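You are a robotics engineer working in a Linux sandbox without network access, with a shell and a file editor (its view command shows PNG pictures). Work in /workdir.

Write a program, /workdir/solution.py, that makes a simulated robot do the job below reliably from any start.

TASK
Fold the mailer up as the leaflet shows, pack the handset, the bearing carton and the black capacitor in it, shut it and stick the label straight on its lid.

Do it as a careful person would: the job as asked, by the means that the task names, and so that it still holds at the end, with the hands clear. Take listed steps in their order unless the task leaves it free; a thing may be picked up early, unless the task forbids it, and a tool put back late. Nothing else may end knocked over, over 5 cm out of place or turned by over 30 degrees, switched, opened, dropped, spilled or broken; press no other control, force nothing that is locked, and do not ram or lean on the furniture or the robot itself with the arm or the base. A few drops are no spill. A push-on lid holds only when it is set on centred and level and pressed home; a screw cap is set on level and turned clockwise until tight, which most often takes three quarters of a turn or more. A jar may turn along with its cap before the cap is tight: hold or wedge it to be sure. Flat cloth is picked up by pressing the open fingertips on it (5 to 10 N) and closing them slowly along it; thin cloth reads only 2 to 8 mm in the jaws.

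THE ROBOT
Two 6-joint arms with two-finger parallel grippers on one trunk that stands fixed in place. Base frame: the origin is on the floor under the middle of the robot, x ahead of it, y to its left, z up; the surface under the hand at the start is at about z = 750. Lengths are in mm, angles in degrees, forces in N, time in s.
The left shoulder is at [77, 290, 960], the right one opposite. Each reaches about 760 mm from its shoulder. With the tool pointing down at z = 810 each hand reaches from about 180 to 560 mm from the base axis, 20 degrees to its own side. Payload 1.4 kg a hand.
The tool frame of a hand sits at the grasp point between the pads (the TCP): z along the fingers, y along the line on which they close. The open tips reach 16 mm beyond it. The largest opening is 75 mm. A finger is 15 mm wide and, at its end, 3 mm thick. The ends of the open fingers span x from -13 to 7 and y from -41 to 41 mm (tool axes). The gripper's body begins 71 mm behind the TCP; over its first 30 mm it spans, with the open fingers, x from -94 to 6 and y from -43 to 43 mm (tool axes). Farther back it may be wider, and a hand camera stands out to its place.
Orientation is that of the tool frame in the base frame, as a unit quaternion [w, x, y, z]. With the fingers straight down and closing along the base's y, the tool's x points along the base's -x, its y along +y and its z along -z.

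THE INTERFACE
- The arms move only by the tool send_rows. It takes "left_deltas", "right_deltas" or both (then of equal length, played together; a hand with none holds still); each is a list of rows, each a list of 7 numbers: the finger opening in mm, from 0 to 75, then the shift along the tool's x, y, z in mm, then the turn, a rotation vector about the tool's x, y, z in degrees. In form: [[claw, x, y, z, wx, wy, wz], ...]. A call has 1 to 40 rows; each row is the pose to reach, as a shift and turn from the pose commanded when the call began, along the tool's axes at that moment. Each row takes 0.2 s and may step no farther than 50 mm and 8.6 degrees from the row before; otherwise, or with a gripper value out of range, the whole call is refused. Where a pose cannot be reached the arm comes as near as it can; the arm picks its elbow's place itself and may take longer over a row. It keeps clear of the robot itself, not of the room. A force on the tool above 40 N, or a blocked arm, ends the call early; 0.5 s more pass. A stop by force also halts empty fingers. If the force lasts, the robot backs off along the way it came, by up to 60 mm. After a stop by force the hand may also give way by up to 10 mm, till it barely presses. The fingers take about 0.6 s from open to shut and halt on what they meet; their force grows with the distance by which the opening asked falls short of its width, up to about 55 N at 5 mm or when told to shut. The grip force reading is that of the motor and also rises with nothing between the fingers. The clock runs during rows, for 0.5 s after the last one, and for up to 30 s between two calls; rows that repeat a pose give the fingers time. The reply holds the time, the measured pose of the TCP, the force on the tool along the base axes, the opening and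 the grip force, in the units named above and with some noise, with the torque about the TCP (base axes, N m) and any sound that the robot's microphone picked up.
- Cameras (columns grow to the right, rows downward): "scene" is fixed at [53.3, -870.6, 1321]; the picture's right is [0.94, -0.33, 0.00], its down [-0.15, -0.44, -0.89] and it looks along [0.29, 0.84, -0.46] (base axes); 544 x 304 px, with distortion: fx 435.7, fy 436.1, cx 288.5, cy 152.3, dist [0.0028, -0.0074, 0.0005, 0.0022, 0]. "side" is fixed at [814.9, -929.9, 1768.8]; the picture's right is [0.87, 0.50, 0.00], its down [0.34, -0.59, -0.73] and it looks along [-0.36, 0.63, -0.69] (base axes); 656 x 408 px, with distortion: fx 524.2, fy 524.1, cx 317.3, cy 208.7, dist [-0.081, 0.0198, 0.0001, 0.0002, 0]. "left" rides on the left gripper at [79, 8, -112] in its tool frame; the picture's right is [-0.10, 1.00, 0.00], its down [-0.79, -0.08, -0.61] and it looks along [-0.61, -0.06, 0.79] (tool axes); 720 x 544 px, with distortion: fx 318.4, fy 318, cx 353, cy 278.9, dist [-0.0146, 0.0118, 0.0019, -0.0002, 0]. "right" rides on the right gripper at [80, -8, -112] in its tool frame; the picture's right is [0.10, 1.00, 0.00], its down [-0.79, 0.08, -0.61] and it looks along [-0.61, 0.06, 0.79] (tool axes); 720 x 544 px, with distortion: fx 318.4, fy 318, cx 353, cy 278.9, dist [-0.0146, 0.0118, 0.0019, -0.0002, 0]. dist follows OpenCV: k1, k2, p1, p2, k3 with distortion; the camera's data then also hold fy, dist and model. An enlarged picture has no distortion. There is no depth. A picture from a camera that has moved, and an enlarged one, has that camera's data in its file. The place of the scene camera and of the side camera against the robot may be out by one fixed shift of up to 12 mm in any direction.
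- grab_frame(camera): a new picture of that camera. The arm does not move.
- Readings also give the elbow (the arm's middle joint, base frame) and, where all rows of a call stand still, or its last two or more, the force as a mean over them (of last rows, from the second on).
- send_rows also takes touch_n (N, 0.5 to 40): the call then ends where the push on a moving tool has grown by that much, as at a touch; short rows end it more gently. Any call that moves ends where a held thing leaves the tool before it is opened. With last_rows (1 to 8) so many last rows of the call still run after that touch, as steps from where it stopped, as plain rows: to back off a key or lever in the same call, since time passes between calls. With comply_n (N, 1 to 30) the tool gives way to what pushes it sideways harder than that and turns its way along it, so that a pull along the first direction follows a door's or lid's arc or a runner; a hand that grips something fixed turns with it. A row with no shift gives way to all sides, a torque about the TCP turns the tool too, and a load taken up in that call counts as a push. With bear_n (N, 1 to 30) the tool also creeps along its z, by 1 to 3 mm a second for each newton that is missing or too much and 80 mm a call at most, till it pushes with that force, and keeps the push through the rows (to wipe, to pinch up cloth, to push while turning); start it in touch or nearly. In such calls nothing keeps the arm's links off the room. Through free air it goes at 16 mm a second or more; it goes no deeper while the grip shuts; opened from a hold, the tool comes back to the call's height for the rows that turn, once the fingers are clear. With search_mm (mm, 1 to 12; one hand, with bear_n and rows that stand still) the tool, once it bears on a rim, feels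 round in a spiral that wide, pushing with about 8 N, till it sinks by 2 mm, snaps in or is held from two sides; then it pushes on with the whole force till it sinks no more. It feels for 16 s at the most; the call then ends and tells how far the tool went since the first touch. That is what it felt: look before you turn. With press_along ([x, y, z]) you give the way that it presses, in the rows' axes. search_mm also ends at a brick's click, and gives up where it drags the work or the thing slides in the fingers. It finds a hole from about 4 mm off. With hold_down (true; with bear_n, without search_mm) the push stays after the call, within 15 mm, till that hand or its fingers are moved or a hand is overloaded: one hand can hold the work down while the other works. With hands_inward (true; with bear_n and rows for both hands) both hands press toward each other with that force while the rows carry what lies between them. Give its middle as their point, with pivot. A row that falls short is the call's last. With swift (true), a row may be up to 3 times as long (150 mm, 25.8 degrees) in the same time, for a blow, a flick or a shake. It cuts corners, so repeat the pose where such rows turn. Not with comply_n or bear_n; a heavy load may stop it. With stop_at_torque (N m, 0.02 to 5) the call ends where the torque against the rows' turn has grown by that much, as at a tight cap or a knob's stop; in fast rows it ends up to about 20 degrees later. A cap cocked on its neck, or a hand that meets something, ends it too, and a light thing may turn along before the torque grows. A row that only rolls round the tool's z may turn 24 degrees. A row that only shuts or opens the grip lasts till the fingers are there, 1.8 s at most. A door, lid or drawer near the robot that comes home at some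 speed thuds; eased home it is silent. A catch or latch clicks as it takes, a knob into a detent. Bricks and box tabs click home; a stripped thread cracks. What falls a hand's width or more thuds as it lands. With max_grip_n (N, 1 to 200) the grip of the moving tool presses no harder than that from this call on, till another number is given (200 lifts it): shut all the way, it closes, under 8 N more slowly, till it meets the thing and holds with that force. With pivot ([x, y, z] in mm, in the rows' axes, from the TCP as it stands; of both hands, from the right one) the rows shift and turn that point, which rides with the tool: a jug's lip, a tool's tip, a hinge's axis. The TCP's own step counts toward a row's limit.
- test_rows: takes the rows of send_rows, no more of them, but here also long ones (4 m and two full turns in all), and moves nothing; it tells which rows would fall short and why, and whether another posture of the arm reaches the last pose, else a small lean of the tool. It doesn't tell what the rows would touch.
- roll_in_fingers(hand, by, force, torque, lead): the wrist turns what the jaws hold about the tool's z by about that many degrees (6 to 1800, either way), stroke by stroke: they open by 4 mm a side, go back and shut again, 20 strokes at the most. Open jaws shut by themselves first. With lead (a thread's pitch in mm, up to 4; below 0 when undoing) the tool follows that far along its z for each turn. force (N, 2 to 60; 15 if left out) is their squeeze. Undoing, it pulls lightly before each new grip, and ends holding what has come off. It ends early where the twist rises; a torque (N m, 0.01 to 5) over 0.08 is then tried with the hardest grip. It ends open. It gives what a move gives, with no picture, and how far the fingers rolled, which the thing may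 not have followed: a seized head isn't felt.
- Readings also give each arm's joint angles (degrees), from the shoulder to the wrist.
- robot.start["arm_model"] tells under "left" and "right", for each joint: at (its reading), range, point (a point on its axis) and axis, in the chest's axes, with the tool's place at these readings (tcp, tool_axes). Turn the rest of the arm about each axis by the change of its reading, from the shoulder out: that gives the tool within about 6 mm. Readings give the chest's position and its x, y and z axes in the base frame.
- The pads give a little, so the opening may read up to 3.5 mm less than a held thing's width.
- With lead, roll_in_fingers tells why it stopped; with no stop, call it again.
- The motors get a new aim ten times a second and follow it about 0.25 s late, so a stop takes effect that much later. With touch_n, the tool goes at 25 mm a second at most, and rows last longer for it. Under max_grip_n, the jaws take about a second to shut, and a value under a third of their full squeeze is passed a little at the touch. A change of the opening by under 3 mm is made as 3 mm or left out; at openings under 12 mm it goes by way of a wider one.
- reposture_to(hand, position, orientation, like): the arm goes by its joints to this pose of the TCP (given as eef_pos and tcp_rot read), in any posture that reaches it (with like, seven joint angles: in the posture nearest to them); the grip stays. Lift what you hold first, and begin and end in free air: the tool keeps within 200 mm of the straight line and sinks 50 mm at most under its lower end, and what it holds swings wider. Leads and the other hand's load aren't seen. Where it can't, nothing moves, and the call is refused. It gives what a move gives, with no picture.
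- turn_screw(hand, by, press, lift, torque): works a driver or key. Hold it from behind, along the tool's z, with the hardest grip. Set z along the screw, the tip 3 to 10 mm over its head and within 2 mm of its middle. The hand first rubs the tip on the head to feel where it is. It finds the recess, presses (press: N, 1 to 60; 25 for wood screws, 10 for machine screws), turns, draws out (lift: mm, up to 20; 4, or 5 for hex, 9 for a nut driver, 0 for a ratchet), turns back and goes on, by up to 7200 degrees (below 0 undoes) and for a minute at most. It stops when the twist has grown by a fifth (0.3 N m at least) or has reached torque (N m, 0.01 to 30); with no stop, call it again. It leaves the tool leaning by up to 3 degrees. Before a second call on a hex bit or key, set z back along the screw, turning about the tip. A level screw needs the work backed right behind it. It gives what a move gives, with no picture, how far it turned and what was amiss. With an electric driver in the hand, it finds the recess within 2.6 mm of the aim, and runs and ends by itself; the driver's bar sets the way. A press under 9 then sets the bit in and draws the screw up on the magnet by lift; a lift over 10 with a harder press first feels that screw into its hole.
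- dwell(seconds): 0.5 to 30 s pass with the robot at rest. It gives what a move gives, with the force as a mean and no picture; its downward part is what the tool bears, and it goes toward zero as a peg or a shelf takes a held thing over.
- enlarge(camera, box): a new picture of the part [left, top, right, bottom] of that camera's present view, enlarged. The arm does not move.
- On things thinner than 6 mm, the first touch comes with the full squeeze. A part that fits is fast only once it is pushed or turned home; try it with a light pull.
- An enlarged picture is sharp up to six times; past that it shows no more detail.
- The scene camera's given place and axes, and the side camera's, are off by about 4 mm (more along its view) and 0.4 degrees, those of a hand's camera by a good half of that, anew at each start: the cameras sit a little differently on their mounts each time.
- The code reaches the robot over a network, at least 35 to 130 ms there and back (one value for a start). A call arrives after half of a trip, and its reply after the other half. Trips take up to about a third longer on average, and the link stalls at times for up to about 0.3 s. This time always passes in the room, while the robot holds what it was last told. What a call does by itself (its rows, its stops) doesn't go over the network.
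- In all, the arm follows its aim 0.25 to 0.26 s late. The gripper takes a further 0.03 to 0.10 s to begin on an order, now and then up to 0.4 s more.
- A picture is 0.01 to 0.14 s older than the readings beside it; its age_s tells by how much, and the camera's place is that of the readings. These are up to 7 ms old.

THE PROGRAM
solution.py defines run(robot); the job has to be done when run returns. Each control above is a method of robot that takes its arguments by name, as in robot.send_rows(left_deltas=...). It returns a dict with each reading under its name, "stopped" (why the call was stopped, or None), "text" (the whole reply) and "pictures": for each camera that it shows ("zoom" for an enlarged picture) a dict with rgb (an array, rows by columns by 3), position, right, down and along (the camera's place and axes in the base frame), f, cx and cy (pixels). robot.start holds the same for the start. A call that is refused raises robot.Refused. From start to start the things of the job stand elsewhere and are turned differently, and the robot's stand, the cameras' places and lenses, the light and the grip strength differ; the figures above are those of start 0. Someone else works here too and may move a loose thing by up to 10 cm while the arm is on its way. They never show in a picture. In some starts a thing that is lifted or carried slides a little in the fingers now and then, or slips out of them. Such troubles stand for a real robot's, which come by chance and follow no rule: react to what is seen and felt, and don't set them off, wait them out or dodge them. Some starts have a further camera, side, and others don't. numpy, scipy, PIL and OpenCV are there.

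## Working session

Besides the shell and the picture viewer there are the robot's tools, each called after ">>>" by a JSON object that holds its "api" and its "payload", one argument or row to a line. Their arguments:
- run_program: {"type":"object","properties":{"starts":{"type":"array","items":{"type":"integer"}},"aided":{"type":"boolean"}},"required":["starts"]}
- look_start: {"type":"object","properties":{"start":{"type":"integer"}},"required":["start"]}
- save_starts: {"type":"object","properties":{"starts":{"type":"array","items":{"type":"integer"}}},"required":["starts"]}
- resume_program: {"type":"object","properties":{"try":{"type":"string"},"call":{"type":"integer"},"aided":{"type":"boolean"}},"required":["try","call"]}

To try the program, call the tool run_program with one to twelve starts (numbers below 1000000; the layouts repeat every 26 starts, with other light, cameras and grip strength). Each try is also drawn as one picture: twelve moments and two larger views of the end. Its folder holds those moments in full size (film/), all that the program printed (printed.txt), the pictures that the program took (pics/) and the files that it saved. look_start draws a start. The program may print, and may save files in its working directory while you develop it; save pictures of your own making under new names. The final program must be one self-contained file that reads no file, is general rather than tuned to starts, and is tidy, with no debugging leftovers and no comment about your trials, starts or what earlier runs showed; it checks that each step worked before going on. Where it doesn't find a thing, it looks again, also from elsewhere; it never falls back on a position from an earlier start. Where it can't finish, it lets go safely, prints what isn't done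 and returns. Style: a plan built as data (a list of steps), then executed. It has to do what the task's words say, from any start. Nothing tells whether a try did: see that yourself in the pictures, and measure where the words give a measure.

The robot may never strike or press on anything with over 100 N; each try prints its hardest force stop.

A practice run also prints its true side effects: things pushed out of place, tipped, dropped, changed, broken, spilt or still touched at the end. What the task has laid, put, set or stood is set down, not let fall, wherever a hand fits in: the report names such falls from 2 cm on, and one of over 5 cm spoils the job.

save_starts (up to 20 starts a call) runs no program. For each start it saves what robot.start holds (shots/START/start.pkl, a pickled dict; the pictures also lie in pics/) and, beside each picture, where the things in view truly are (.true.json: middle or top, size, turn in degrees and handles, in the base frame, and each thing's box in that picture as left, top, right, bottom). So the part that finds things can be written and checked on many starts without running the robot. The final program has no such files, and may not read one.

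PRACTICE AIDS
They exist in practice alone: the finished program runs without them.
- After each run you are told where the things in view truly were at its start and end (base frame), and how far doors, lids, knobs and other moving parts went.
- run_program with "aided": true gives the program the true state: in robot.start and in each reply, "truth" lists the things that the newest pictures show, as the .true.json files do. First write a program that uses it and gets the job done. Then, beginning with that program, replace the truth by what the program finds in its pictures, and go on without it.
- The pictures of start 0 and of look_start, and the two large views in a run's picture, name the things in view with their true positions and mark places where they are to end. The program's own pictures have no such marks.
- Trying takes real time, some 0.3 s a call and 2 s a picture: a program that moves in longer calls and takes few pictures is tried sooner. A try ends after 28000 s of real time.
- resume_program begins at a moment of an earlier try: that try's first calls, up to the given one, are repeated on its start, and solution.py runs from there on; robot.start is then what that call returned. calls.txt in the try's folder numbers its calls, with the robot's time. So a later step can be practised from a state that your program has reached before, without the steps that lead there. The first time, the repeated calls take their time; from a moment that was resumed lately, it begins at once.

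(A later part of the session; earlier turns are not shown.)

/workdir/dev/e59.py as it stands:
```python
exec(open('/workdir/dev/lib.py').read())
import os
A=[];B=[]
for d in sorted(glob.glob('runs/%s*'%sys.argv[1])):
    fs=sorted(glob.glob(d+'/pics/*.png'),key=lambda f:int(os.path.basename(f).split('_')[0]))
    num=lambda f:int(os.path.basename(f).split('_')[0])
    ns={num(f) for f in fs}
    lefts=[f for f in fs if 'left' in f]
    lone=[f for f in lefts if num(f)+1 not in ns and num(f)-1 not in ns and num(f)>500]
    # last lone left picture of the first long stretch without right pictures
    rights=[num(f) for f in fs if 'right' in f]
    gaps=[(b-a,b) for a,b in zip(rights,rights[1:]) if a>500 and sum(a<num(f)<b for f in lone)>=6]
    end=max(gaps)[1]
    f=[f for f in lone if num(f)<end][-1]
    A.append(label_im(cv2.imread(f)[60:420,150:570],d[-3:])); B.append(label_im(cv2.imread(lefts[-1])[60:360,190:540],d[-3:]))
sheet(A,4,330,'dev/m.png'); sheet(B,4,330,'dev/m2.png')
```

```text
start 433: the program ran to its end; ended at 1035 s after 1225 calls; force stops 0; side effects: none; picture: runs/119_start433/film.png
truly, at the start (base frame, mm): mailer middle [387.0, 10.0, 763.0], turned -90.0 degrees; handset middle [431.0, 287.0, 770.0], turned 3.0 degrees; mailer inside top [391.0, 10.0, 764.0], turned -90.0 degrees; bearing carton middle [259.0, 199.0, 770.0], turned -111.0 degrees; black capacitor middle [473.0, 187.0, 771.0], turned -180.0 degrees; label middle [427.0, -310.0, 837.0], turned -90.0 degrees; mailer right front ear middle [302.0, -98.0, 763.0], turned to -0.0 degrees (shut 90.0, open 0.0); mailer front wall middle [300.0, 10.0, 763.0], turned to 0.0 degrees (shut 90.0, open 0.0); mailer right outer wall middle [387.0, -107.0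, 763.0], turned to 0.0 degrees (shut 90.0, open 0.0); mailer right wall top middle [387.0, -140.0, 763.0], turned to -0.0 degrees (shut 90.0, open 0.0); mailer right inner wall middle [387.0, -173.0, 763.0], turned to -0.0 degrees (shut 90.0, open 0.0); mailer left front ear middle [302.0, 118.0, 763.0], turned to -0.0 degrees (shut 90.0, open 0.0); mailer right back ear middle [472.0, -98.0, 763.0], turned to 0.0 degrees (shut 90.0, open 0.0); mailer back wall middle [474.0, 10.0, 763.0], turned to -0.0 degrees (shut 90.0, open 0.0); packing board middle [469.0, 10.0, 756.0], turned -90.0 degrees; mailer left outer wall middle [387.0, 127.0, 763.0], turned to 0.0 degrees (shut 90.0, open 0.0)
truly, at the end (base frame, mm): mailer middle [423.0, 4.0, 763.0], turned -88.0 degrees; handset middle [418.0, 8.0, 772.0], turned 92.0 degrees; mailer inside top [427.0, 4.0, 764.0], turned -88.0 degrees; bearing carton middle [415.0, -43.0, 772.0], turned -82.0 degrees; black capacitor middle [410.0, 51.0, 773.0], turned 176.0 degrees; label middle [425.0, -13.0, 824.0], turned -88.0 degrees; label feeder middle [460.0, -310.0, 799.0], turned -90.0 degrees; mailer right wall top middle [426.0, -80.0, 825.0], turned to 87.6 degrees (shut 90.0, open 0.0); mailer left wall top middle [419.0, 87.0, 825.0], turned to 87.8 degrees (shut 90.0, open 0.0); mailer right front ear middle [394.0, -81.0, 793.0], turned to 89.5 degrees (shut 90.0, open 0.0); mailer left front ear middle [388.0, 86.0, 793.0], turned to 89.5 degrees (shut 90.0, open 0.0); mailer right outer wall middle [426.0, -82.0, 794.0], turned to 89.6 degrees (shut 90.0, open 0.0); mailer left outer wall middle [419.0, 90.0, 794.0], turned to 89.6 degrees (shut 90.0, open 0.0); mailer right inner wall middle [426.0, -77.0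, 795.0], turned to 92.1 degrees (shut 90.0, open 0.0); mailer right lid wing middle [426.0, -74.0, 800.0], turned to 90.8 degrees (shut 90.0, open 0.0); mailer left inner wall middle [419.0, 84.0, 795.0], turned to 91.5 degrees (shut 90.0, open 0.0)
truly, parts that move: mailer right front ear turns from 90 (shut) to 0 (open) degrees: -0 at the start, -1.3 to 151.6 on the way, 89.5 at the end; mailer front wall turns from 90 (shut) to 0 (open) degrees: 0 at the start, -5.2 to 144.1 on the way, 89.4 at the end; mailer right outer wall turns from 90 (shut) to 0 (open) degrees: 0 at the start, 0 to 90.4 on the way, 89.6 at the end; mailer right wall top turns from 90 (shut) to 0 (open) degrees: -0 at the start, -0 to 103.5 on the way, 87.6 at the end; mailer right inner wall turns from 90 (shut) to 0 (open) degrees: -0 at the start, -0 to 107.4 on the way, 92.1 at the end; mailer left front ear turns from 90 (shut) to 0 (open) degrees: -0 at the start, -6.9 to 154.9 on the way, 89.5 at the end; mailer right back ear turns from 90 (shut) to 0 (open) degrees: 0 at the start, -5.1 to 154.2 on the way, 89.5 at the end; mailer back wall turns from 90 (shut) to 0 (open) degrees: -0 at the start, -1.4 to 132.6 on the way, 90.7 at the end
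The mailer is folded, packed, shut and labelled.

start 434: the program ran to its end; ended at 1058 s after 1262 calls; force stops 0; side effects: none; picture: runs/119_start434/film.png
truly, at the start (base frame, mm): mailer middle [387.0, 10.0, 763.0], turned -90.0 degrees; handset middle [479.0, 260.0, 770.0], turned -55.0 degrees; mailer inside top [391.0, 10.0, 764.0], turned -90.0 degrees; bearing carton middle [272.0, 365.0, 770.0], turned 15.0 degrees; black capacitor middle [281.0, 225.0, 771.0], turned 5.0 degrees; label middle [427.0, -310.0, 837.0], turned -90.0 degrees; mailer left inner wall middle [387.0, 193.0, 763.0], turned to -0.0 degrees (shut 90.0, open 0.0); mailer left wall top middle [387.0, 160.0, 763.0], turned to -0.0 degrees (shut 90.0, open 0.0); mailer left front ear middle [302.0, 118.0, 763.0], turned to -0.0 degrees (shut 90.0, open 0.0); mailer left outer wall middle [387.0, 127.0, 763.0], turned to 0.0 degrees (shut 90.0, open 0.0); label feeder middle [460.0, -310.0, 799.0], turned -90.0 degrees; mailer left back ear middle [472.0, 118.0, 763.0], turned to 0.0 degrees (shut 90.0, open 0.0); mailer front wall middle [300.0, 10.0, 763.0], turned to 0.0 degrees (shut 90.0, open 0.0); mailer right inner wall middle [387.0, -173.0, 763.0], turned to -0.0 degrees (shut 90.0, open 0.0); mailer back wall middle [474.0, 10.0, 763.0], turned to -0.0 degrees (shut 90.0, open 0.0); mailer left lid wing middle [561.0, 111.0, 763.0], turned to 0.0 degrees (shut 90.0, open 0.0)
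truly, at the end (base frame, mm): mailer middle [426.0, 4.0, 763.0], turned -90.0 degrees; handset middle [420.0, 10.0, 772.0], turned -90.0 degrees; mailer inside top [430.0, 4.0, 764.0], turned -90.0 degrees; bearing carton middle [421.0, -41.0, 772.0], turned -84.0 degrees; black capacitor middle [427.0, 52.0, 773.0], turned -7.0 degrees; label middle [428.0, -16.0, 824.0], turned -91.0 degrees; label feeder middle [460.0, -310.0, 799.0], turned -90.0 degrees; mailer left wall top middle [427.0, 88.0, 825.0], turned to 87.5 degrees (shut 90.0, open 0.0); mailer right wall top middle [426.0, -80.0, 825.0], turned to 87.9 degrees (shut 90.0, open 0.0); mailer left front ear middle [395.0, 87.0, 793.0], turned to 89.5 degrees (shut 90.0, open 0.0); mailer left outer wall middle [427.0, 90.0, 794.0], turned to 89.6 degrees (shut 90.0, open 0.0); mailer right outer wall middle [426.0, -82.0, 794.0], turned to 89.6 degrees (shut 90.0, open 0.0); mailer left inner wall middle [427.0, 85.0, 795.0], turned to 91.9 degrees (shut 90.0, open 0.0); mailer left lid wing middle [427.0, 81.0, 800.0], turned to 90.6 degrees (shut 90.0, open 0.0); mailer right inner wall middle [426.0, -77.0, 795.0], turned to 91.8 degrees (shut 90.0, open 0.0); mailer right lid wing middle [426.0, -73.0, 800.0], turned to 91.5 degrees (shut 90.0, open 0.0)
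truly, parts that move: mailer left inner wall turns from 90 (shut) to 0 (open) degrees: -0 at the start, -0 to 107.4 on the way, 91.9 at the end; mailer left wall top turns from 90 (shut) to 0 (open) degrees: -0 at the start, -0 to 102.3 on the way, 87.5 at the end; mailer left front ear turns from 90 (shut) to 0 (open) degrees: -0 at the start, -6.4 to 151.6 on the way, 89.5 at the end; mailer left outer wall turns from 90 (shut) to 0 (open) degrees: 0 at the start, -0.3 to 90.4 on the way, 89.6 at the end; mailer left back ear turns from 90 (shut) to 0 (open) degrees: 0 at the start, -13.4 to 150 on the way, 89.5 at the end; mailer front wall turns from 90 (shut) to 0 (open) degrees: 0 at the start, -6 to 143.6 on the way, 89.4 at the end; mailer right inner wall turns from 90 (shut) to 0 (open) degrees: -0 at the start, -0 to 105.7 on the way, 91.8 at the end; mailer back wall turns from 90 (shut) to 0 (open) degrees: -0 at the start, -1.2 to 113.8 on the way, 90.8 at the end
The mailer is folded, packed, shut and labelled.

start 435: the program ran to its end; ended at 1016 s after 1217 calls; force stops 0; side effects: none; picture: runs/119_start435/film.png
truly, at the start (base frame, mm): mailer middle [437.0, -90.0, 763.0], turned -90.0 degrees; handset middle [433.0, 202.0, 770.0], turned -135.0 degrees; mailer inside top [441.0, -90.0, 764.0], turned -90.0 degrees; bearing carton middle [314.0, 151.0, 770.0], turned -101.0 degrees; black capacitor middle [448.0, 286.0, 771.0], turned -33.0 degrees; label middle [477.0, -410.0, 837.0], turned -90.0 degrees; mailer left front ear middle [352.0, 18.0, 763.0], turned to -0.0 degrees (shut 90.0, open 0.0); mailer left inner wall middle [437.0, 93.0, 763.0], turned to -0.0 degrees (shut 90.0, open 0.0); mailer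 left wall top middle [437.0, 60.0, 763.0], turned to -0.0 degrees (shut 90.0, open 0.0); mailer left outer wall middle [437.0, 27.0, 763.0], turned to 0.0 degrees (shut 90.0, open 0.0); mailer front wall middle [350.0, -90.0, 763.0], turned to 0.0 degrees (shut 90.0, open 0.0); label feeder middle [510.0, -410.0, 799.0], turned -90.0 degrees; mailer left back ear middle [522.0, 18.0, 763.0], turned to 0.0 degrees (shut 90.0, open 0.0); mailer right inner wall middle [437.0, -273.0, 763.0], turned to -0.0 degrees (shut 90.0, open 0.0); mailer right front ear middle [352.0, -198.0, 763.0], turned to -0.0 degrees (shut 90.0, open 0.0); mailer right wall top middle [437.0, -240.0, 763.0], turned to -0.0 degrees (shut 90.0, open 0.0)
truly, at the end (base frame, mm): mailer middle [431.0, -27.0, 763.0], turned -91.0 degrees; handset middle [431.0, -23.0, 772.0], turned -92.0 degrees; mailer inside top [435.0, -27.0, 764.0], turned -91.0 degrees; bearing carton middle [426.0, -72.0, 772.0], turned 5.0 degrees; black capacitor middle [431.0, 22.0, 773.0], turned -9.0 degrees; label middle [434.0, -46.0, 824.0], turned -92.0 degrees; label feeder middle [510.0, -410.0, 799.0], turned -90.0 degrees; mailer right wall top middle [429.0, -110.0, 825.0], turned to 87.8 degrees (shut 90.0, open 0.0); mailer right outer wall middle [429.0, -113.0, 794.0], turned to 89.6 degrees (shut 90.0, open 0.0); mailer right inner wall middle [429.0, -108.0, 795.0], turned to 91.9 degrees (shut 90.0, open 0.0); mailer right lid wing middle [429.0, -103.0, 800.0], turned to 91.5 degrees (shut 90.0, open 0.0); mailer right back ear middle [459.0, -111.0, 792.0], turned to 89.5 degrees (shut 90.0, open 0.0); mailer left wall top middle [433.0, 57.0, 825.0], turned to 87.7 degrees (shut 90.0, open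 0.0); mailer left front ear middle [401.0, 58.0, 793.0], turned to 89.5 degrees (shut 90.0, open 0.0); mailer left outer wall middle [433.0, 59.0, 794.0], turned to 89.6 degrees (shut 90.0, open 0.0); mailer left inner wall middle [433.0, 54.0, 795.0], turned to 91.7 degrees (shut 90.0, open 0.0)
truly, parts that move: mailer left front ear turns from 90 (shut) to 0 (open) degrees: -0 at the start, -7.8 to 151.2 on the way, 89.5 at the end; mailer left inner wall turns from 90 (shut) to 0 (open) degrees: -0 at the start, -0 to 107.8 on the way, 91.7 at the end; mailer left wall top turns from 90 (shut) to 0 (open) degrees: -0 at the start, -0 to 101 on the way, 87.7 at the end; mailer left outer wall turns from 90 (shut) to 0 (open) degrees: 0 at the start, -0.4 to 90.4 on the way, 89.6 at the end; mailer front wall turns from 90 (shut) to 0 (open) degrees: 0 at the start, -5.5 to 144.7 on the way, 89.4 at the end; mailer left back ear turns from 90 (shut) to 0 (open) degrees: 0 at the start, -14.1 to 148.4 on the way, 89.5 at the end; mailer right inner wall turns from 90 (shut) to 0 (open) degrees: -0 at the start, -0 to 106.1 on the way, 91.9 at the end; mailer right front ear turns from 90 (shut) to 0 (open) degrees: -0 at the start, -0.9 to 152.7 on the way, 89.5 at the end
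The mailer is folded, packed, shut and labelled.

start 436: the program ran to its end; ended at 1175 s after 1304 calls; force stops 0; side effects: none; picture: runs/119_start436/film.png
truly, at the start (base frame, mm): mailer middle [396.0, -135.0, 763.0], turned -63.0 degrees; handset middle [462.0, 212.0, 770.0], turned 5.0 degrees; mailer inside top [400.0, -133.0, 764.0], turned -63.0 degrees; bearing carton middle [319.0, 127.0, 770.0], turned 109.0 degrees; black capacitor middle [275.0, 238.0, 771.0], turned 3.0 degrees; label middle [427.0, -460.0, 837.0], turned -90.0 degrees; mailer left inner wall middle [313.0, 29.0, 763.0], turned to -0.0 degrees (shut 90.0, open 0.0); mailer front wall middle [319.0, -174.0, 763.0], turned to 0.0 degrees (shut 90.0, open 0.0); mailer left wall top middle [328.0, -1.0, 763.0], turned to -0.0 degrees (shut 90.0, open 0.0); mailer left front ear middle [271.0, -77.0, 763.0], turned to -0.0 degrees (shut 90.0, open 0.0); mailer left outer wall middle [343.0, -30.0, 763.0], turned to 0.0 degrees (shut 90.0, open 0.0); mailer left back ear middle [423.0, 0.0, 763.0], turned to 0.0 degrees (shut 90.0, open 0.0); mailer right front ear middle [369.0, -270.0, 763.0], turned to -0.0 degrees (shut 90.0, open 0.0); mailer right outer wall middle [449.0, -239.0, 763.0], turned to 0.0 degrees (shut 90.0, open 0.0); packing board middle [469.0, -140.0, 756.0], turned -90.0 degrees; mailer back wall middle [474.0, -96.0, 763.0], turned to -0.0 degrees (shut 90.0, open 0.0)
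truly, at the end (base frame, mm): mailer middle [438.0, -48.0, 763.0], turned -90.0 degrees; handset middle [437.0, -45.0, 772.0], turned 90.0 degrees; mailer inside top [442.0, -48.0, 764.0], turned -90.0 degrees; bearing carton middle [441.0, -93.0, 772.0], turned -174.0 degrees; black capacitor middle [442.0, -1.0, 773.0], turned -7.0 degrees; label middle [437.0, -65.0, 824.0], turned -90.0 degrees; label feeder middle [460.0, -460.0, 799.0], turned -90.0 degrees; mailer right wall top middle [438.0, -132.0, 825.0], turned to 88.2 degrees (shut 90.0, open 0.0); mailer right front ear middle [406.0, -132.0, 793.0], turned to 89.5 degrees (shut 90.0, open 0.0); mailer right outer wall middle [438.0, -134.0, 794.0], turned to 89.6 degrees (shut 90.0, open 0.0); mailer right inner wall middle [438.0, -129.0, 795.0], turned to 91.5 degrees (shut 90.0, open 0.0); mailer right lid wing middle [438.0, -125.0, 800.0], turned to 92.0 degrees (shut 90.0, open 0.0); mailer left wall top middle [438.0, 36.0, 825.0], turned to 87.7 degrees (shut 90.0, open 0.0); mailer right back ear middle [469.0, -132.0, 792.0], turned to 89.5 degrees (shut 90.0, open 0.0); mailer left front ear middle [406.0, 35.0, 793.0], turned to 89.5 degrees (shut 90.0, open 0.0); mailer left outer wall middle [438.0, 38.0, 794.0], turned to 89.6 degrees (shut 90.0, open 0.0)
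truly, parts that move: mailer left inner wall turns from 90 (shut) to 0 (open) degrees: -0 at the start, -0 to 107.5 on the way, 91.7 at the end; mailer front wall turns from 90 (shut) to 0 (open) degrees: 0 at the start, -5.1 to 143.8 on the way, 89.4 at the end; mailer left wall top turns from 90 (shut) to 0 (open) degrees: -0 at the start, -0 to 102.6 on the way, 87.7 at the end; mailer left front ear turns from 90 (shut) to 0 (open) degrees: -0 at the start, -6.5 to 149.5 on the way, 89.5 at the end; mailer left outer wall turns from 90 (shut) to 0 (open) degrees: 0 at the start, -0.4 to 90.4 on the way, 89.6 at the end; mailer left back ear turns from 90 (shut) to 0 (open) degrees: 0 at the start, -12.3 to 151.9 on the way, 89.5 at the end; mailer right front ear turns from 90 (shut) to 0 (open) degrees: -0 at the start, -0.9 to 151.1 on the way, 89.5 at the end; mailer right outer wall turns from 90 (shut) to 0 (open) degrees: 0 at the start, 0 to 90.4 on the way, 89.6 at the end
The mailer is folded, packed, shut and labelled.

start 437: the program ran to its end; ended at 1065 s after 1141 calls; force stops 0; side effects: none; picture: runs/119_start437/film.png
truly, at the start (base frame, mm): mailer middle [387.0, 10.0, 763.0], turned -90.0 degrees; handset middle [487.0, 332.0, 770.0], turned -6.0 degrees; mailer inside top [391.0, 10.0, 764.0], turned -90.0 degrees; bearing carton middle [299.0, 359.0, 770.0], turned -77.0 degrees; black capacitor middle [473.0, 244.0, 771.0], turned 176.0 degrees; label middle [427.0, -310.0, 837.0], turned -90.0 degrees; mailer left inner wall middle [387.0, 193.0, 763.0], turned to -0.0 degrees (shut 90.0, open 0.0); mailer left wall top middle [387.0, 160.0, 763.0], turned to -0.0 degrees (shut 90.0, open 0.0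); mailer left front ear middle [302.0, 118.0, 763.0], turned to -0.0 degrees (shut 90.0, open 0.0); mailer left outer wall middle [387.0, 127.0, 763.0], turned to 0.0 degrees (shut 90.0, open 0.0); label feeder middle [460.0, -310.0, 799.0], turned -90.0 degrees; mailer left back ear middle [472.0, 118.0, 763.0], turned to 0.0 degrees (shut 90.0, open 0.0); mailer front wall middle [300.0, 10.0, 763.0], turned to 0.0 degrees (shut 90.0, open 0.0); mailer right inner wall middle [387.0, -173.0, 763.0], turned to -0.0 degrees (shut 90.0, open 0.0); mailer back wall middle [474.0, 10.0, 763.0], turned to -0.0 degrees (shut 90.0, open 0.0); mailer left lid wing middle [561.0, 111.0, 763.0], turned to 0.0 degrees (shut 90.0, open 0.0)
truly, at the end (base frame, mm): mailer middle [419.0, -1.0, 763.0], turned -87.0 degrees; handset middle [416.0, 1.0, 772.0], turned -87.0 degrees; mailer inside top [423.0, -1.0, 764.0], turned -87.0 degrees; bearing carton middle [416.0, -49.0, 772.0], turned 9.0 degrees; black capacitor middle [407.0, 45.0, 773.0], turned 177.0 degrees; label middle [421.0, -22.0, 824.0], turned -89.0 degrees; label feeder middle [460.0, -310.0, 799.0], turned -90.0 degrees; mailer left wall top middle [415.0, 83.0, 825.0], turned to 87.8 degrees (shut 90.0, open 0.0); mailer right wall top middle [423.0, -85.0, 825.0], turned to 87.8 degrees (shut 90.0, open 0.0); mailer right front ear middle [391.0, -86.0, 793.0], turned to 89.5 degrees (shut 90.0, open 0.0); mailer left front ear middle [384.0, 81.0, 793.0], turned to 89.5 degrees (shut 90.0, open 0.0); mailer left outer wall middle [415.0, 85.0, 794.0], turned to 89.6 degrees (shut 90.0, open 0.0); mailer right outer wall middle [423.0, -87.0, 794.0], turned to 89.6 degrees (shut 90.0, open 0.0); mailer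 left inner wall middle [416.0, 80.0, 795.0], turned to 91.5 degrees (shut 90.0, open 0.0); mailer left lid wing middle [416.0, 75.0, 800.0], turned to 92.5 degrees (shut 90.0, open 0.0); mailer right inner wall middle [423.0, -82.0, 795.0], turned to 91.9 degrees (shut 90.0, open 0.0)
truly, parts that move: mailer left inner wall turns from 90 (shut) to 0 (open) degrees: -0 at the start, -0 to 107.6 on the way, 91.5 at the end; mailer left wall top turns from 90 (shut) to 0 (open) degrees: -0 at the start, -0 to 101.5 on the way, 87.8 at the end; mailer left front ear turns from 90 (shut) to 0 (open) degrees: -0 at the start, -13.9 to 151.3 on the way, 89.5 at the end; mailer left outer wall turns from 90 (shut) to 0 (open) degrees: 0 at the start, -0.4 to 90.4 on the way, 89.6 at the end; mailer left back ear turns from 90 (shut) to 0 (open) degrees: 0 at the start, -14.7 to 151.3 on the way, 89.5 at the end; mailer front wall turns from 90 (shut) to 0 (open) degrees: 0 at the start, -5.9 to 147.6 on the way, 89.5 at the end; mailer right inner wall turns from 90 (shut) to 0 (open) degrees: -0 at the start, -0 to 103.9 on the way, 91.9 at the end; mailer back wall turns from 90 (shut) to 0 (open) degrees: -0 at the start, -1.2 to 131.5 on the way, 90.7 at the end
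The mailer is folded, packed, shut and labelled.

start 438: the program ran to its end; ended at 1079 s after 1228 calls; force stops 0; side effects: none; picture: runs/119_start438/film.png
truly, at the start (base frame, mm): mailer middle [487.0, 10.0, 763.0], turned -90.0 degrees; handset middle [495.0, 398.0, 770.0], turned 19.0 degrees; mailer inside top [491.0, 10.0, 764.0], turned -90.0 degrees; bearing carton middle [465.0, 266.0, 770.0], turned -137.0 degrees; black capacitor middle [544.0, 308.0, 771.0], turned -45.0 degrees; label middle [527.0, -310.0, 837.0], turned -90.0 degrees; mailer right front ear middle [402.0, -98.0, 763.0], turned to -0.0 degrees (shut 90.0, open 0.0); mailer front wall middle [400.0, 10.0, 763.0], turned to 0.0 degrees (shut 90.0, open 0.0); mailer right outer wall middle [487.0, -107.0, 763.0], turned to 0.0 degrees (shut 90.0, open 0.0); mailer left front ear middle [402.0, 118.0, 763.0], turned to -0.0 degrees (shut 90.0, open 0.0); mailer right wall top middle [487.0, -140.0, 763.0], turned to -0.0 degrees (shut 90.0, open 0.0); mailer right inner wall middle [487.0, -173.0, 763.0], turned to -0.0 degrees (shut 90.0, open 0.0); mailer left outer wall middle [487.0, 127.0, 763.0], turned to 0.0 degrees (shut 90.0, open 0.0); mailer right back ear middle [572.0, -98.0, 763.0], turned to 0.0 degrees (shut 90.0, open 0.0); mailer left wall top middle [487.0, 160.0, 763.0], turned to -0.0 degrees (shut 90.0, open 0.0); packing board middle [569.0, 10.0, 756.0], turned -90.0 degrees
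truly, at the end (base frame, mm): mailer middle [445.0, -1.0, 763.0], turned -89.0 degrees; handset middle [442.0, 2.0, 772.0], turned 89.0 degrees; mailer inside top [449.0, -1.0, 764.0], turned -89.0 degrees; bearing carton middle [442.0, -49.0, 772.0], turned -82.0 degrees; black capacitor middle [443.0, 49.0, 773.0], turned -5.0 degrees; label middle [444.0, -19.0, 824.0], turned -89.0 degrees; label feeder middle [560.0, -310.0, 799.0], turned -90.0 degrees; mailer right wall top middle [447.0, -85.0, 825.0], turned to 87.9 degrees (shut 90.0, open 0.0); mailer left wall top middle [443.0, 83.0, 825.0], turned to 88.0 degrees (shut 90.0, open 0.0); mailer right front ear middle [415.0, -86.0, 793.0], turned to 89.5 degrees (shut 90.0, open 0.0); mailer left front ear middle [411.0, 82.0, 793.0], turned to 89.5 degrees (shut 90.0, open 0.0); mailer right outer wall middle [447.0, -87.0, 794.0], turned to 89.6 degrees (shut 90.0, open 0.0); mailer left outer wall middle [443.0, 85.0, 794.0], turned to 89.6 degrees (shut 90.0, open 0.0); mailer right inner wall middle [447.0, -82.0, 795.0], turned to 91.8 degrees (shut 90.0, open 0.0); mailer right lid wing middle [447.0, -79.0, 800.0], turned to 88.7 degrees (shut 90.0, open 0.0); mailer left inner wall middle [443.0, 80.0, 795.0], turned to 91.4 degrees (shut 90.0, open 0.0)
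truly, parts that move: mailer right front ear turns from 90 (shut) to 0 (open) degrees: -0 at the start, -0.9 to 151.2 on the way, 89.5 at the end; mailer front wall turns from 90 (shut) to 0 (open) degrees: 0 at the start, -5.9 to 143.8 on the way, 89.4 at the end; mailer right outer wall turns from 90 (shut) to 0 (open) degrees: 0 at the start, 0 to 90.4 on the way, 89.6 at the end; mailer left front ear turns from 90 (shut) to 0 (open) degrees: -0 at the start, -6.6 to 154 on the way, 89.5 at the end; mailer right wall top turns from 90 (shut) to 0 (open) degrees: -0 at the start, -0 to 100.9 on the way, 87.9 at the end; mailer right inner wall turns from 90 (shut) to 0 (open) degrees: -0 at the start, -0 to 102.6 on the way, 91.8 at the end; mailer left outer wall turns from 90 (shut) to 0 (open) degrees: 0 at the start, -0.3 to 90.4 on the way, 89.6 at the end; mailer right back ear turns from 90 (shut) to 0 (open) degrees: 0 at the start, -2.1 to 156.4 on the way, 89.5 at the end
Trying to pack the handset: stopped in row 3 (left hand): the held thing left the tool; the commanded pose is now the measured one
The mailer is folded, packed, shut and labelled.

start 439: the program ran to its end; ended at 1173 s after 1295 calls; force stops 0; side effects: none; picture: runs/119_start439/film.png
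truly, at the start (base frame, mm): mailer middle [460.0, -66.0, 763.0], turned -25.0 degrees; handset middle [388.0, 289.0, 770.0], turned 39.0 degrees; mailer inside top [462.0, -62.0, 764.0], turned -25.0 degrees; bearing carton middle [275.0, 390.0, 770.0], turned -13.0 degrees; black capacitor middle [477.0, 346.0, 771.0], turned 121.0 degrees; label middle [427.0, -310.0, 837.0], turned -90.0 degrees; mailer left front ear middle [326.0, -98.0, 763.0], turned to -0.0 degrees (shut 90.0, open 0.0); mailer left inner wall middle [294.0, 11.0, 763.0], turned to -0.0 degrees (shut 90.0, open 0.0); mailer left wall top middle [324.0, -2.0, 763.0], turned to -0.0 degrees (shut 90.0, open 0.0); mailer left lid wing middle [442.0, 135.0, 763.0], turned to 0.0 degrees (shut 90.0, open 0.0); mailer left outer wall middle [354.0, -16.0, 763.0], turned to 0.0 degrees (shut 90.0, open 0.0); mailer left back ear middle [398.0, 57.0, 763.0], turned to 0.0 degrees (shut 90.0, open 0.0); mailer front wall middle [423.0, -144.0, 763.0], turned to 0.0 degrees (shut 90.0, open 0.0); mailer tuck flap middle [568.0, 166.0, 763.0], turned to -0.0 degrees (shut 90.0, open 0.0); mailer lid middle [533.0, 91.0, 763.0], turned to -0.0 degrees (shut 90.0, open 0.0); packing board middle [469.0, 10.0, 756.0], turned -90.0 degrees
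truly, at the end (base frame, mm): mailer middle [425.0, -2.0, 763.0], turned -90.0 degrees; handset middle [426.0, 2.0, 772.0], turned 90.0 degrees; mailer inside top [429.0, -2.0, 764.0], turned -90.0 degrees; bearing carton middle [421.0, -46.0, 772.0], turned -83.0 degrees; black capacitor middle [422.0, 45.0, 773.0], turned 171.0 degrees; label middle [424.0, -19.0, 824.0], turned -90.0 degrees; label feeder middle [460.0, -310.0, 799.0], turned -90.0 degrees; mailer left wall top middle [425.0, 82.0, 825.0], turned to 87.6 degrees (shut 90.0, open 0.0); mailer right wall top middle [425.0, -86.0, 825.0], turned to 87.0 degrees (shut 90.0, open 0.0); mailer left front ear middle [393.0, 82.0, 793.0], turned to 89.5 degrees (shut 90.0, open 0.0); mailer right front ear middle [394.0, -85.0, 793.0], turned to 89.5 degrees (shut 90.0, open 0.0); mailer left outer wall middle [425.0, 84.0, 794.0], turned to 89.6 degrees (shut 90.0, open 0.0); mailer right outer wall middle [425.0, -88.0, 794.0], turned to 89.6 degrees (shut 90.0, open 0.0); mailer left inner wall middle [425.0, 79.0, 795.0], turned to 91.7 degrees (shut 90.0, open 0.0); mailer left lid wing middle [425.0, 75.0, 800.0], turned to 91.8 degrees (shut 90.0, open 0.0); mailer right inner wall middle [425.0, -83.0, 795.0], turned to 92.8 degrees (shut 90.0, open 0.0)
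truly, parts that move: mailer left front ear turns from 90 (shut) to 0 (open) degrees: -0 at the start, -6.4 to 152.7 on the way, 89.5 at the end; mailer left inner wall turns from 90 (shut) to 0 (open) degrees: -0 at the start, -0 to 107.9 on the way, 91.7 at the end; mailer left wall top turns from 90 (shut) to 0 (open) degrees: -0 at the start, -0 to 102.3 on the way, 87.6 at the end; mailer left lid wing turns from 90 (shut) to 0 (open) degrees: 0 at the start, -9.3 to 156.6 on the way, 91.8 at the end; mailer left outer wall turns from 90 (shut) to 0 (open) degrees: 0 at the start, -0.3 to 90.4 on the way, 89.6 at the end; mailer left back ear turns from 90 (shut) to 0 (open) degrees: 0 at the start, -17 to 149 on the way, 89.5 at the end; mailer front wall turns from 90 (shut) to 0 (open) degrees: 0 at the start, -6.1 to 143.6 on the way, 89.4 at the end; mailer tuck flap turns from 90 (shut) to 0 (open) degrees: -0 at the start, -0 to 113.5 on the way, 88.4 at the end
The mailer is folded, packed, shut and labelled.

start 440: the program ran to its end; ended at 1110 s after 1173 calls; force stops 0; side effects: none; picture: runs/119_start440/film.png
truly, at the start (base frame, mm): mailer middle [487.0, 10.0, 763.0], turned -90.0 degrees; handset middle [548.0, 301.0, 770.0], turned 175.0 degrees; mailer inside top [491.0, 10.0, 764.0], turned -90.0 degrees; bearing carton middle [364.0, 267.0, 770.0], turned 134.0 degrees; black capacitor middle [411.0, 388.0, 771.0], turned -117.0 degrees; label middle [527.0, -310.0, 837.0], turned -90.0 degrees; mailer right front ear middle [402.0, -98.0, 763.0], turned to -0.0 degrees (shut 90.0, open 0.0); mailer front wall middle [400.0, 10.0, 763.0], turned to 0.0 degrees (shut 90.0, open 0.0); mailer left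 front ear middle [402.0, 118.0, 763.0], turned to -0.0 degrees (shut 90.0, open 0.0); mailer right outer wall middle [487.0, -107.0, 763.0], turned to 0.0 degrees (shut 90.0, open 0.0); mailer right wall top middle [487.0, -140.0, 763.0], turned to -0.0 degrees (shut 90.0, open 0.0); mailer right inner wall middle [487.0, -173.0, 763.0], turned to -0.0 degrees (shut 90.0, open 0.0); mailer left outer wall middle [487.0, 127.0, 763.0], turned to 0.0 degrees (shut 90.0, open 0.0); mailer right back ear middle [572.0, -98.0, 763.0], turned to 0.0 degrees (shut 90.0, open 0.0); mailer left wall top middle [487.0, 160.0, 763.0], turned to -0.0 degrees (shut 90.0, open 0.0); packing board middle [569.0, 10.0, 756.0], turned -90.0 degrees
truly, at the end (base frame, mm): mailer middle [427.0, -3.0, 763.0], turned -91.0 degrees; handset middle [430.0, -1.0, 772.0], turned 89.0 degrees; mailer inside top [431.0, -3.0, 764.0], turned -91.0 degrees; bearing carton middle [425.0, -47.0, 772.0], turned -174.0 degrees; label middle [427.0, -20.0, 824.0], turned -91.0 degrees; label feeder middle [560.0, -310.0, 799.0], turned -90.0 degrees; mailer right wall top middle [426.0, -86.0, 825.0], turned to 87.6 degrees (shut 90.0, open 0.0); mailer left wall top middle [428.0, 81.0, 825.0], turned to 88.0 degrees (shut 90.0, open 0.0); mailer right front ear middle [394.0, -86.0, 793.0], turned to 89.5 degrees (shut 90.0, open 0.0); mailer left front ear middle [396.0, 81.0, 793.0], turned to 89.5 degrees (shut 90.0, open 0.0); mailer right outer wall middle [426.0, -89.0, 794.0], turned to 89.6 degrees (shut 90.0, open 0.0); mailer left outer wall middle [428.0, 83.0, 794.0], turned to 89.6 degrees (shut 90.0, open 0.0); mailer right inner wall middle [426.0, -84.0, 795.0], turned to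 92.1 degrees (shut 90.0, open 0.0); mailer right lid wing middle [425.0, -81.0, 800.0], turned to 88.7 degrees (shut 90.0, open 0.0); mailer left inner wall middle [428.0, 78.0, 795.0], turned to 91.3 degrees (shut 90.0, open 0.0); mailer left lid wing middle [427.0, 74.0, 800.0], turned to 92.1 degrees (shut 90.0, open 0.0)
truly, parts that move: mailer right front ear turns from 90 (shut) to 0 (open) degrees: -0 at the start, -0.9 to 150.7 on the way, 89.5 at the end; mailer front wall turns from 90 (shut) to 0 (open) degrees: 0 at the start, -6.5 to 143 on the way, 89.3 at the end; mailer left front ear turns from 90 (shut) to 0 (open) degrees: -0 at the start, -6.1 to 155 on the way, 89.5 at the end; mailer right outer wall turns from 90 (shut) to 0 (open) degrees: 0 at the start, 0 to 90.4 on the way, 89.6 at the end; mailer right wall top turns from 90 (shut) to 0 (open) degrees: -0 at the start, -0 to 100.8 on the way, 87.6 at the end; mailer right inner wall turns from 90 (shut) to 0 (open) degrees: -0 at the start, -0 to 103.2 on the way, 92.1 at the end; mailer left outer wall turns from 90 (shut) to 0 (open) degrees: 0 at the start, -0.2 to 90.4 on the way, 89.6 at the end; mailer right back ear turns from 90 (shut) to 0 (open) degrees: 0 at the start, -4.7 to 157.7 on the way, 89.5 at the end
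The mailer is folded, packed, shut and labelled.

start 441: the program ran to its end; ended at 1037 s after 1160 calls; force stops 0; side effects: none; picture: runs/119_start441/film.png
truly, at the start (base frame, mm): mailer middle [437.0, 10.0, 763.0], turned -90.0 degrees; handset middle [527.0, 304.0, 770.0], turned -57.0 degrees; mailer inside top [441.0, 10.0, 764.0], turned -90.0 degrees; bearing carton middle [377.0, 380.0, 770.0], turned 77.0 degrees; black capacitor middle [337.0, 230.0, 771.0], turned -14.0 degrees; label middle [477.0, -310.0, 837.0], turned -90.0 degrees; mailer left front ear middle [352.0, 118.0, 763.0], turned to -0.0 degrees (shut 90.0, open 0.0); mailer left inner wall middle [437.0, 193.0, 763.0], turned to -0.0 degrees (shut 90.0, open 0.0); mailer left wall top middle [437.0, 160.0, 763.0], turned to -0.0 degrees (shut 90.0, open 0.0); mailer left outer wall middle [437.0, 127.0, 763.0], turned to 0.0 degrees (shut 90.0, open 0.0); mailer front wall middle [350.0, 10.0, 763.0], turned to 0.0 degrees (shut 90.0, open 0.0); mailer left back ear middle [522.0, 118.0, 763.0], turned to 0.0 degrees (shut 90.0, open 0.0); label feeder middle [510.0, -310.0, 799.0], turned -90.0 degrees; mailer back wall middle [524.0, 10.0, 763.0], turned to -0.0 degrees (shut 90.0, open 0.0); packing board middle [519.0, 10.0, 756.0], turned -90.0 degrees; mailer left lid wing middle [611.0, 111.0, 763.0], turned to 0.0 degrees (shut 90.0, open 0.0)
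truly, at the end (base frame, mm): mailer middle [430.0, -3.0, 763.0], turned -88.0 degrees; handset middle [432.0, 0.0, 772.0], turned -89.0 degrees; mailer inside top [434.0, -2.0, 764.0], turned -88.0 degrees; bearing carton middle [431.0, -49.0, 772.0], turned 100.0 degrees; black capacitor middle [428.0, 46.0, 773.0], turned -6.0 degrees; label middle [431.0, -23.0, 824.0], turned -89.0 degrees; label feeder middle [510.0, -310.0, 799.0], turned -90.0 degrees; mailer right wall top middle [433.0, -86.0, 825.0], turned to 87.8 degrees (shut 90.0, open 0.0); mailer left wall top middle [428.0, 81.0, 825.0], turned to 87.5 degrees (shut 90.0, open 0.0); mailer right front ear middle [401.0, -87.0, 793.0], turned to 89.5 degrees (shut 90.0, open 0.0); mailer left front ear middle [397.0, 80.0, 793.0], turned to 89.5 degrees (shut 90.0, open 0.0); mailer right outer wall middle [433.0, -89.0, 794.0], turned to 89.6 degrees (shut 90.0, open 0.0); mailer left outer wall middle [428.0, 83.0, 794.0], turned to 89.6 degrees (shut 90.0, open 0.0); mailer right inner wall middle [433.0, -84.0, 795.0], turned to 91.8 degrees (shut 90.0, open 0.0); mailer right lid wing middle [433.0, -80.0, 800.0], turned to 88.7 degrees (shut 90.0, open 0.0); mailer left inner wall middle [428.0, 78.0, 795.0], turned to 91.8 degrees (shut 90.0, open 0.0)
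truly, parts that move: mailer left front ear turns from 90 (shut) to 0 (open) degrees: -0 at the start, -6.1 to 152.4 on the way, 89.5 at the end; mailer left inner wall turns from 90 (shut) to 0 (open) degrees: -0 at the start, -0 to 107.7 on the way, 91.8 at the end; mailer left wall top turns from 90 (shut) to 0 (open) degrees: -0 at the start, -0 to 101.9 on the way, 87.5 at the end; mailer left outer wall turns from 90 (shut) to 0 (open) degrees: 0 at the start, -0.2 to 90.4 on the way, 89.6 at the end; mailer front wall turns from 90 (shut) to 0 (open) degrees: 0 at the start, -7.5 to 143 on the way, 89.4 at the end; mailer left back ear turns from 90 (shut) to 0 (open) degrees: 0 at the start, -15.9 to 152.5 on the way, 89.5 at the end; mailer back wall turns from 90 (shut) to 0 (open) degrees: -0 at the start, -0 to 127.8 on the way, 90.7 at the end; mailer left lid wing turns from 90 (shut) to 0 (open) degrees: 0 at the start, -13.9 to 158.3 on the way, 92.6 at the end
The mailer is folded, packed, shut and labelled.
```

```bash
cd /workdir && python3 dev/e59.py 119 && ls -la dev/m.png dev/m2.png && cat runs/119_start431/printed.txt runs/119_start432/printed.txt runs/119_start438/printed.txt
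```

```text
-rw-r--r-- 1 agent agent 1546596 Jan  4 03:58 dev/m.png
-rw-r--r-- 1 agent agent 1501240 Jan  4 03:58 dev/m2.png
Trying to pack the handset: stopped in row 4 (left hand): the held thing left the tool; the commanded pose is now the measured one
The mailer is folded, packed, shut and labelled.
Trying to pack the black capacitor: stopped in row 4 (left hand): the held thing left the tool; the commanded pose is now the measured one
The mailer is folded, packed, shut and labelled.
Trying to pack the handset: stopped in row 3 (left hand): the held thing left the tool; the commanded pose is now the measured one
The mailer is folded, packed, shut and labelled.
```

View /workdir/dev/m.png

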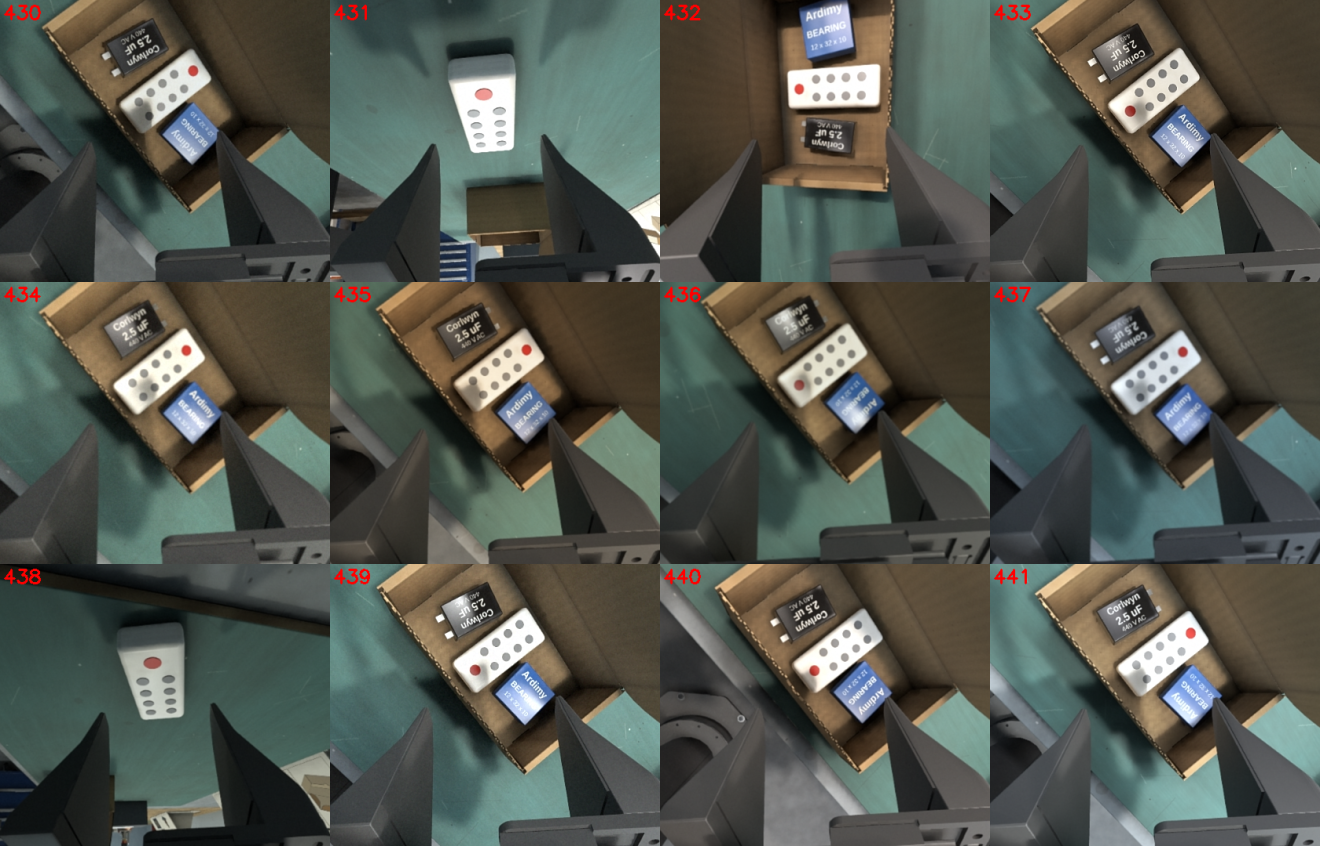

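View /workdir/dev/m2.png

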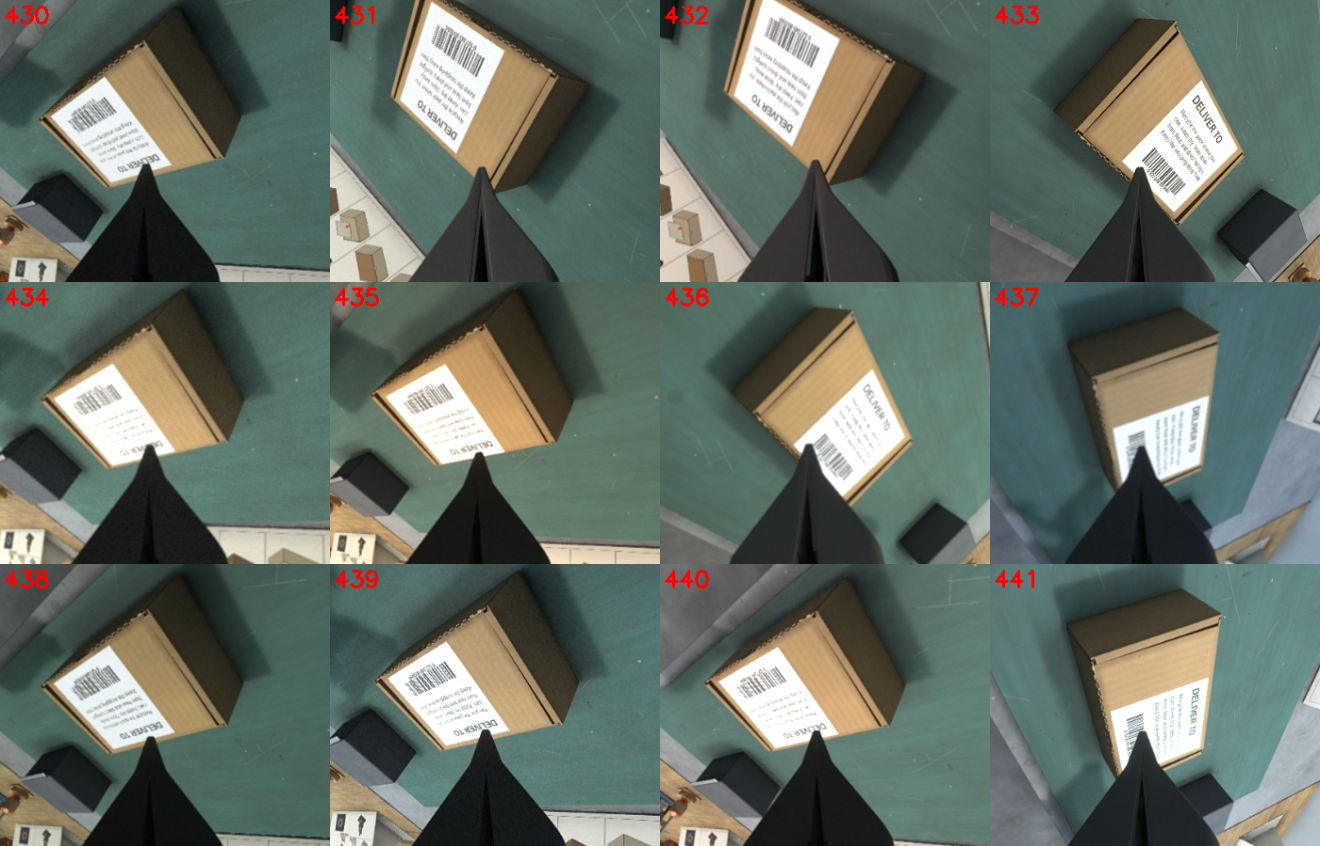

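```bash
cd /workdir && cat dev/e59.py; echo ------; cat dev/e68.py; echo -----; ls runs/119_start431/pics | grep -c png; ls runs/119_start431/pics | grep png | tr '\n' ' ' | cut -c1-4000
```

```text
exec(open('/workdir/dev/lib.py').read())
import os
A=[];B=[]
for d in sorted(glob.glob('runs/%s*'%sys.argv[1])):
    fs=sorted(glob.glob(d+'/pics/*.png'),key=lambda f:int(os.path.basename(f).split('_')[0]))
    num=lambda f:int(os.path.basename(f).split('_')[0])
    ns={num(f) for f in fs}
    lefts=[f for f in fs if 'left' in f]
    lone=[f for f in lefts if num(f)+1 not in ns and num(f)-1 not in ns and num(f)>500]
    # last lone left picture of the first long stretch without right pictures
    rights=[num(f) for f in fs if 'right' in f]
    gaps=[(b-a,b) for a,b in zip(rights,rights[1:]) if a>500 and sum(a<num(f)<b for f in lone)>=6]
    end=max(gaps)[1]
    f=[f for f in lone if num(f)<end][-1]
    A.append(label_im(cv2.imread(f)[60:420,150:570],d[-3:])); B.append(label_im(cv2.imread(lefts[-1])[60:360,190:540],d[-3:]))
sheet(A,4,330,'dev/m.png'); sheet(B,4,330,'dev/m2.png')
------
exec(open('/workdir/dev/lib.py').read())
d=rundir(sys.argv[1])
sheet([label_im(cv2.resize(cv2.imread(glob.glob(d+'/pics/%03d_*.png'%int(n))[0]),(720,544)),n) for n in sys.argv[4:]],int(sys.argv[2]),int(sys.argv[3]))
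-----
225
000_left.png 000_right.png 000_scene.png 000_side.png 009_left.png 012_left.png 016_left.png 019_left.png 023_left.png 026_left.png 029_left.png 035_right.png 039_right.png 042_right.png 046_right.png 049_right.png 053_right.png 056_right.png 060_zoom.png 061_zoom.png 064_left.png 067_left.png 073_right.png 077_right.png 085_left.png 086_zoom.png 087_zoom.png 1000_right.png 1001_zoom.png 1002_zoom.png 1011_left.png 1012_right.png 1013_zoom.png 1014_zoom.png 1041_left.png 1042_right.png 1043_zoom.png 1044_zoom.png 1054_left.png 1055_right.png 1056_zoom.png 1057_zoom.png 1063_right.png 1064_zoom.png 1065_zoom.png 1092_left.png 1093_right.png 1094_zoom.png 1095_zoom.png 1109_left.png 1110_right.png 1111_zoom.png 1112_zoom.png 1117_left.png 1118_right.png 1119_zoom.png 1120_zoom.png 1138_left.png 1139_right.png 1140_zoom.png 1141_zoom.png 1146_right.png 1149_right.png 116_right.png 1173_left.png 1174_zoom.png 1175_zoom.png 117_zoom.png 1189_left.png 118_zoom.png 1196_left.png 1268_left.png 1269_right.png 1270_zoom.png 1271_zoom.png 1272_left.png 127_right.png 128_zoom.png 129_zoom.png 143_left.png 144_zoom.png 145_zoom.png 183_right.png 184_zoom.png 185_zoom.png 224_left.png 225_right.png 227_zoom.png 228_zoom.png 232_left.png 233_zoom.png 234_zoom.png 263_left.png 264_right.png 265_zoom.png 266_zoom.png 271_left.png 272_right.png 273_zoom.png 274_zoom.png 278_right.png 279_zoom.png 280_zoom.png 289_left.png 290_right.png 291_zoom.png 292_zoom.png 321_left.png 322_right.png 323_zoom.png 324_zoom.png 353_left.png 354_right.png 355_zoom.png 356_zoom.png 368_left.png 369_right.png 371_zoom.png 372_zoom.png 382_left.png 383_right.png 384_zoom.png 385_zoom.png 392_left.png 393_right.png 394_zoom.png 395_zoom.png 437_left.png 438_right.png 439_zoom.png 440_zoom.png 449_left.png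 450_right.png 451_zoom.png 452_zoom.png 455_left.png 456_zoom.png 458_zoom.png 465_left.png 466_right.png 467_zoom.png 468_zoom.png 479_left.png 480_right.png 481_zoom.png 482_zoom.png 511_left.png 512_right.png 513_zoom.png 514_zoom.png 542_left.png 543_right.png 544_zoom.png 545_zoom.png 555_left.png 556_right.png 557_zoom.png 558_zoom.png 597_left.png 598_right.png 599_zoom.png 600_zoom.png 610_left.png 611_right.png 612_zoom.png 613_zoom.png 620_left.png 623_left.png 641_left.png 642_zoom.png 643_zoom.png 658_left.png 670_left.png 677_left.png 680_left.png 707_left.png 713_left.png 716_left.png 733_left.png 734_zoom.png 735_zoom.png 751_left.png 764_left.png 771_left.png 774_left.png 802_left.png 807_left.png 810_left.png 838_left.png 839_right.png 840_zoom.png 841_zoom.png 842_left.png 843_right.png 844_zoom.png 845_zoom.png 852_left.png 855_left.png 868_left.png 869_zoom.png 870_zoom.png 886_left.png 891_left.png 892_right.png 893_zoom.png 894_zoom.png 897_left.png 898_zoom.png 899_zoom.png 910_left.png 911_right.png 912_zoom.png 913_zoom.png 947_left.png 948_right.png 949_zoom.png 950_zoom.png 981_left.png 982_right.png 983_zoom.png 984_zoom.png 994_left.png 995_right.png 996_zoom.png 997_zoom.png 
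```

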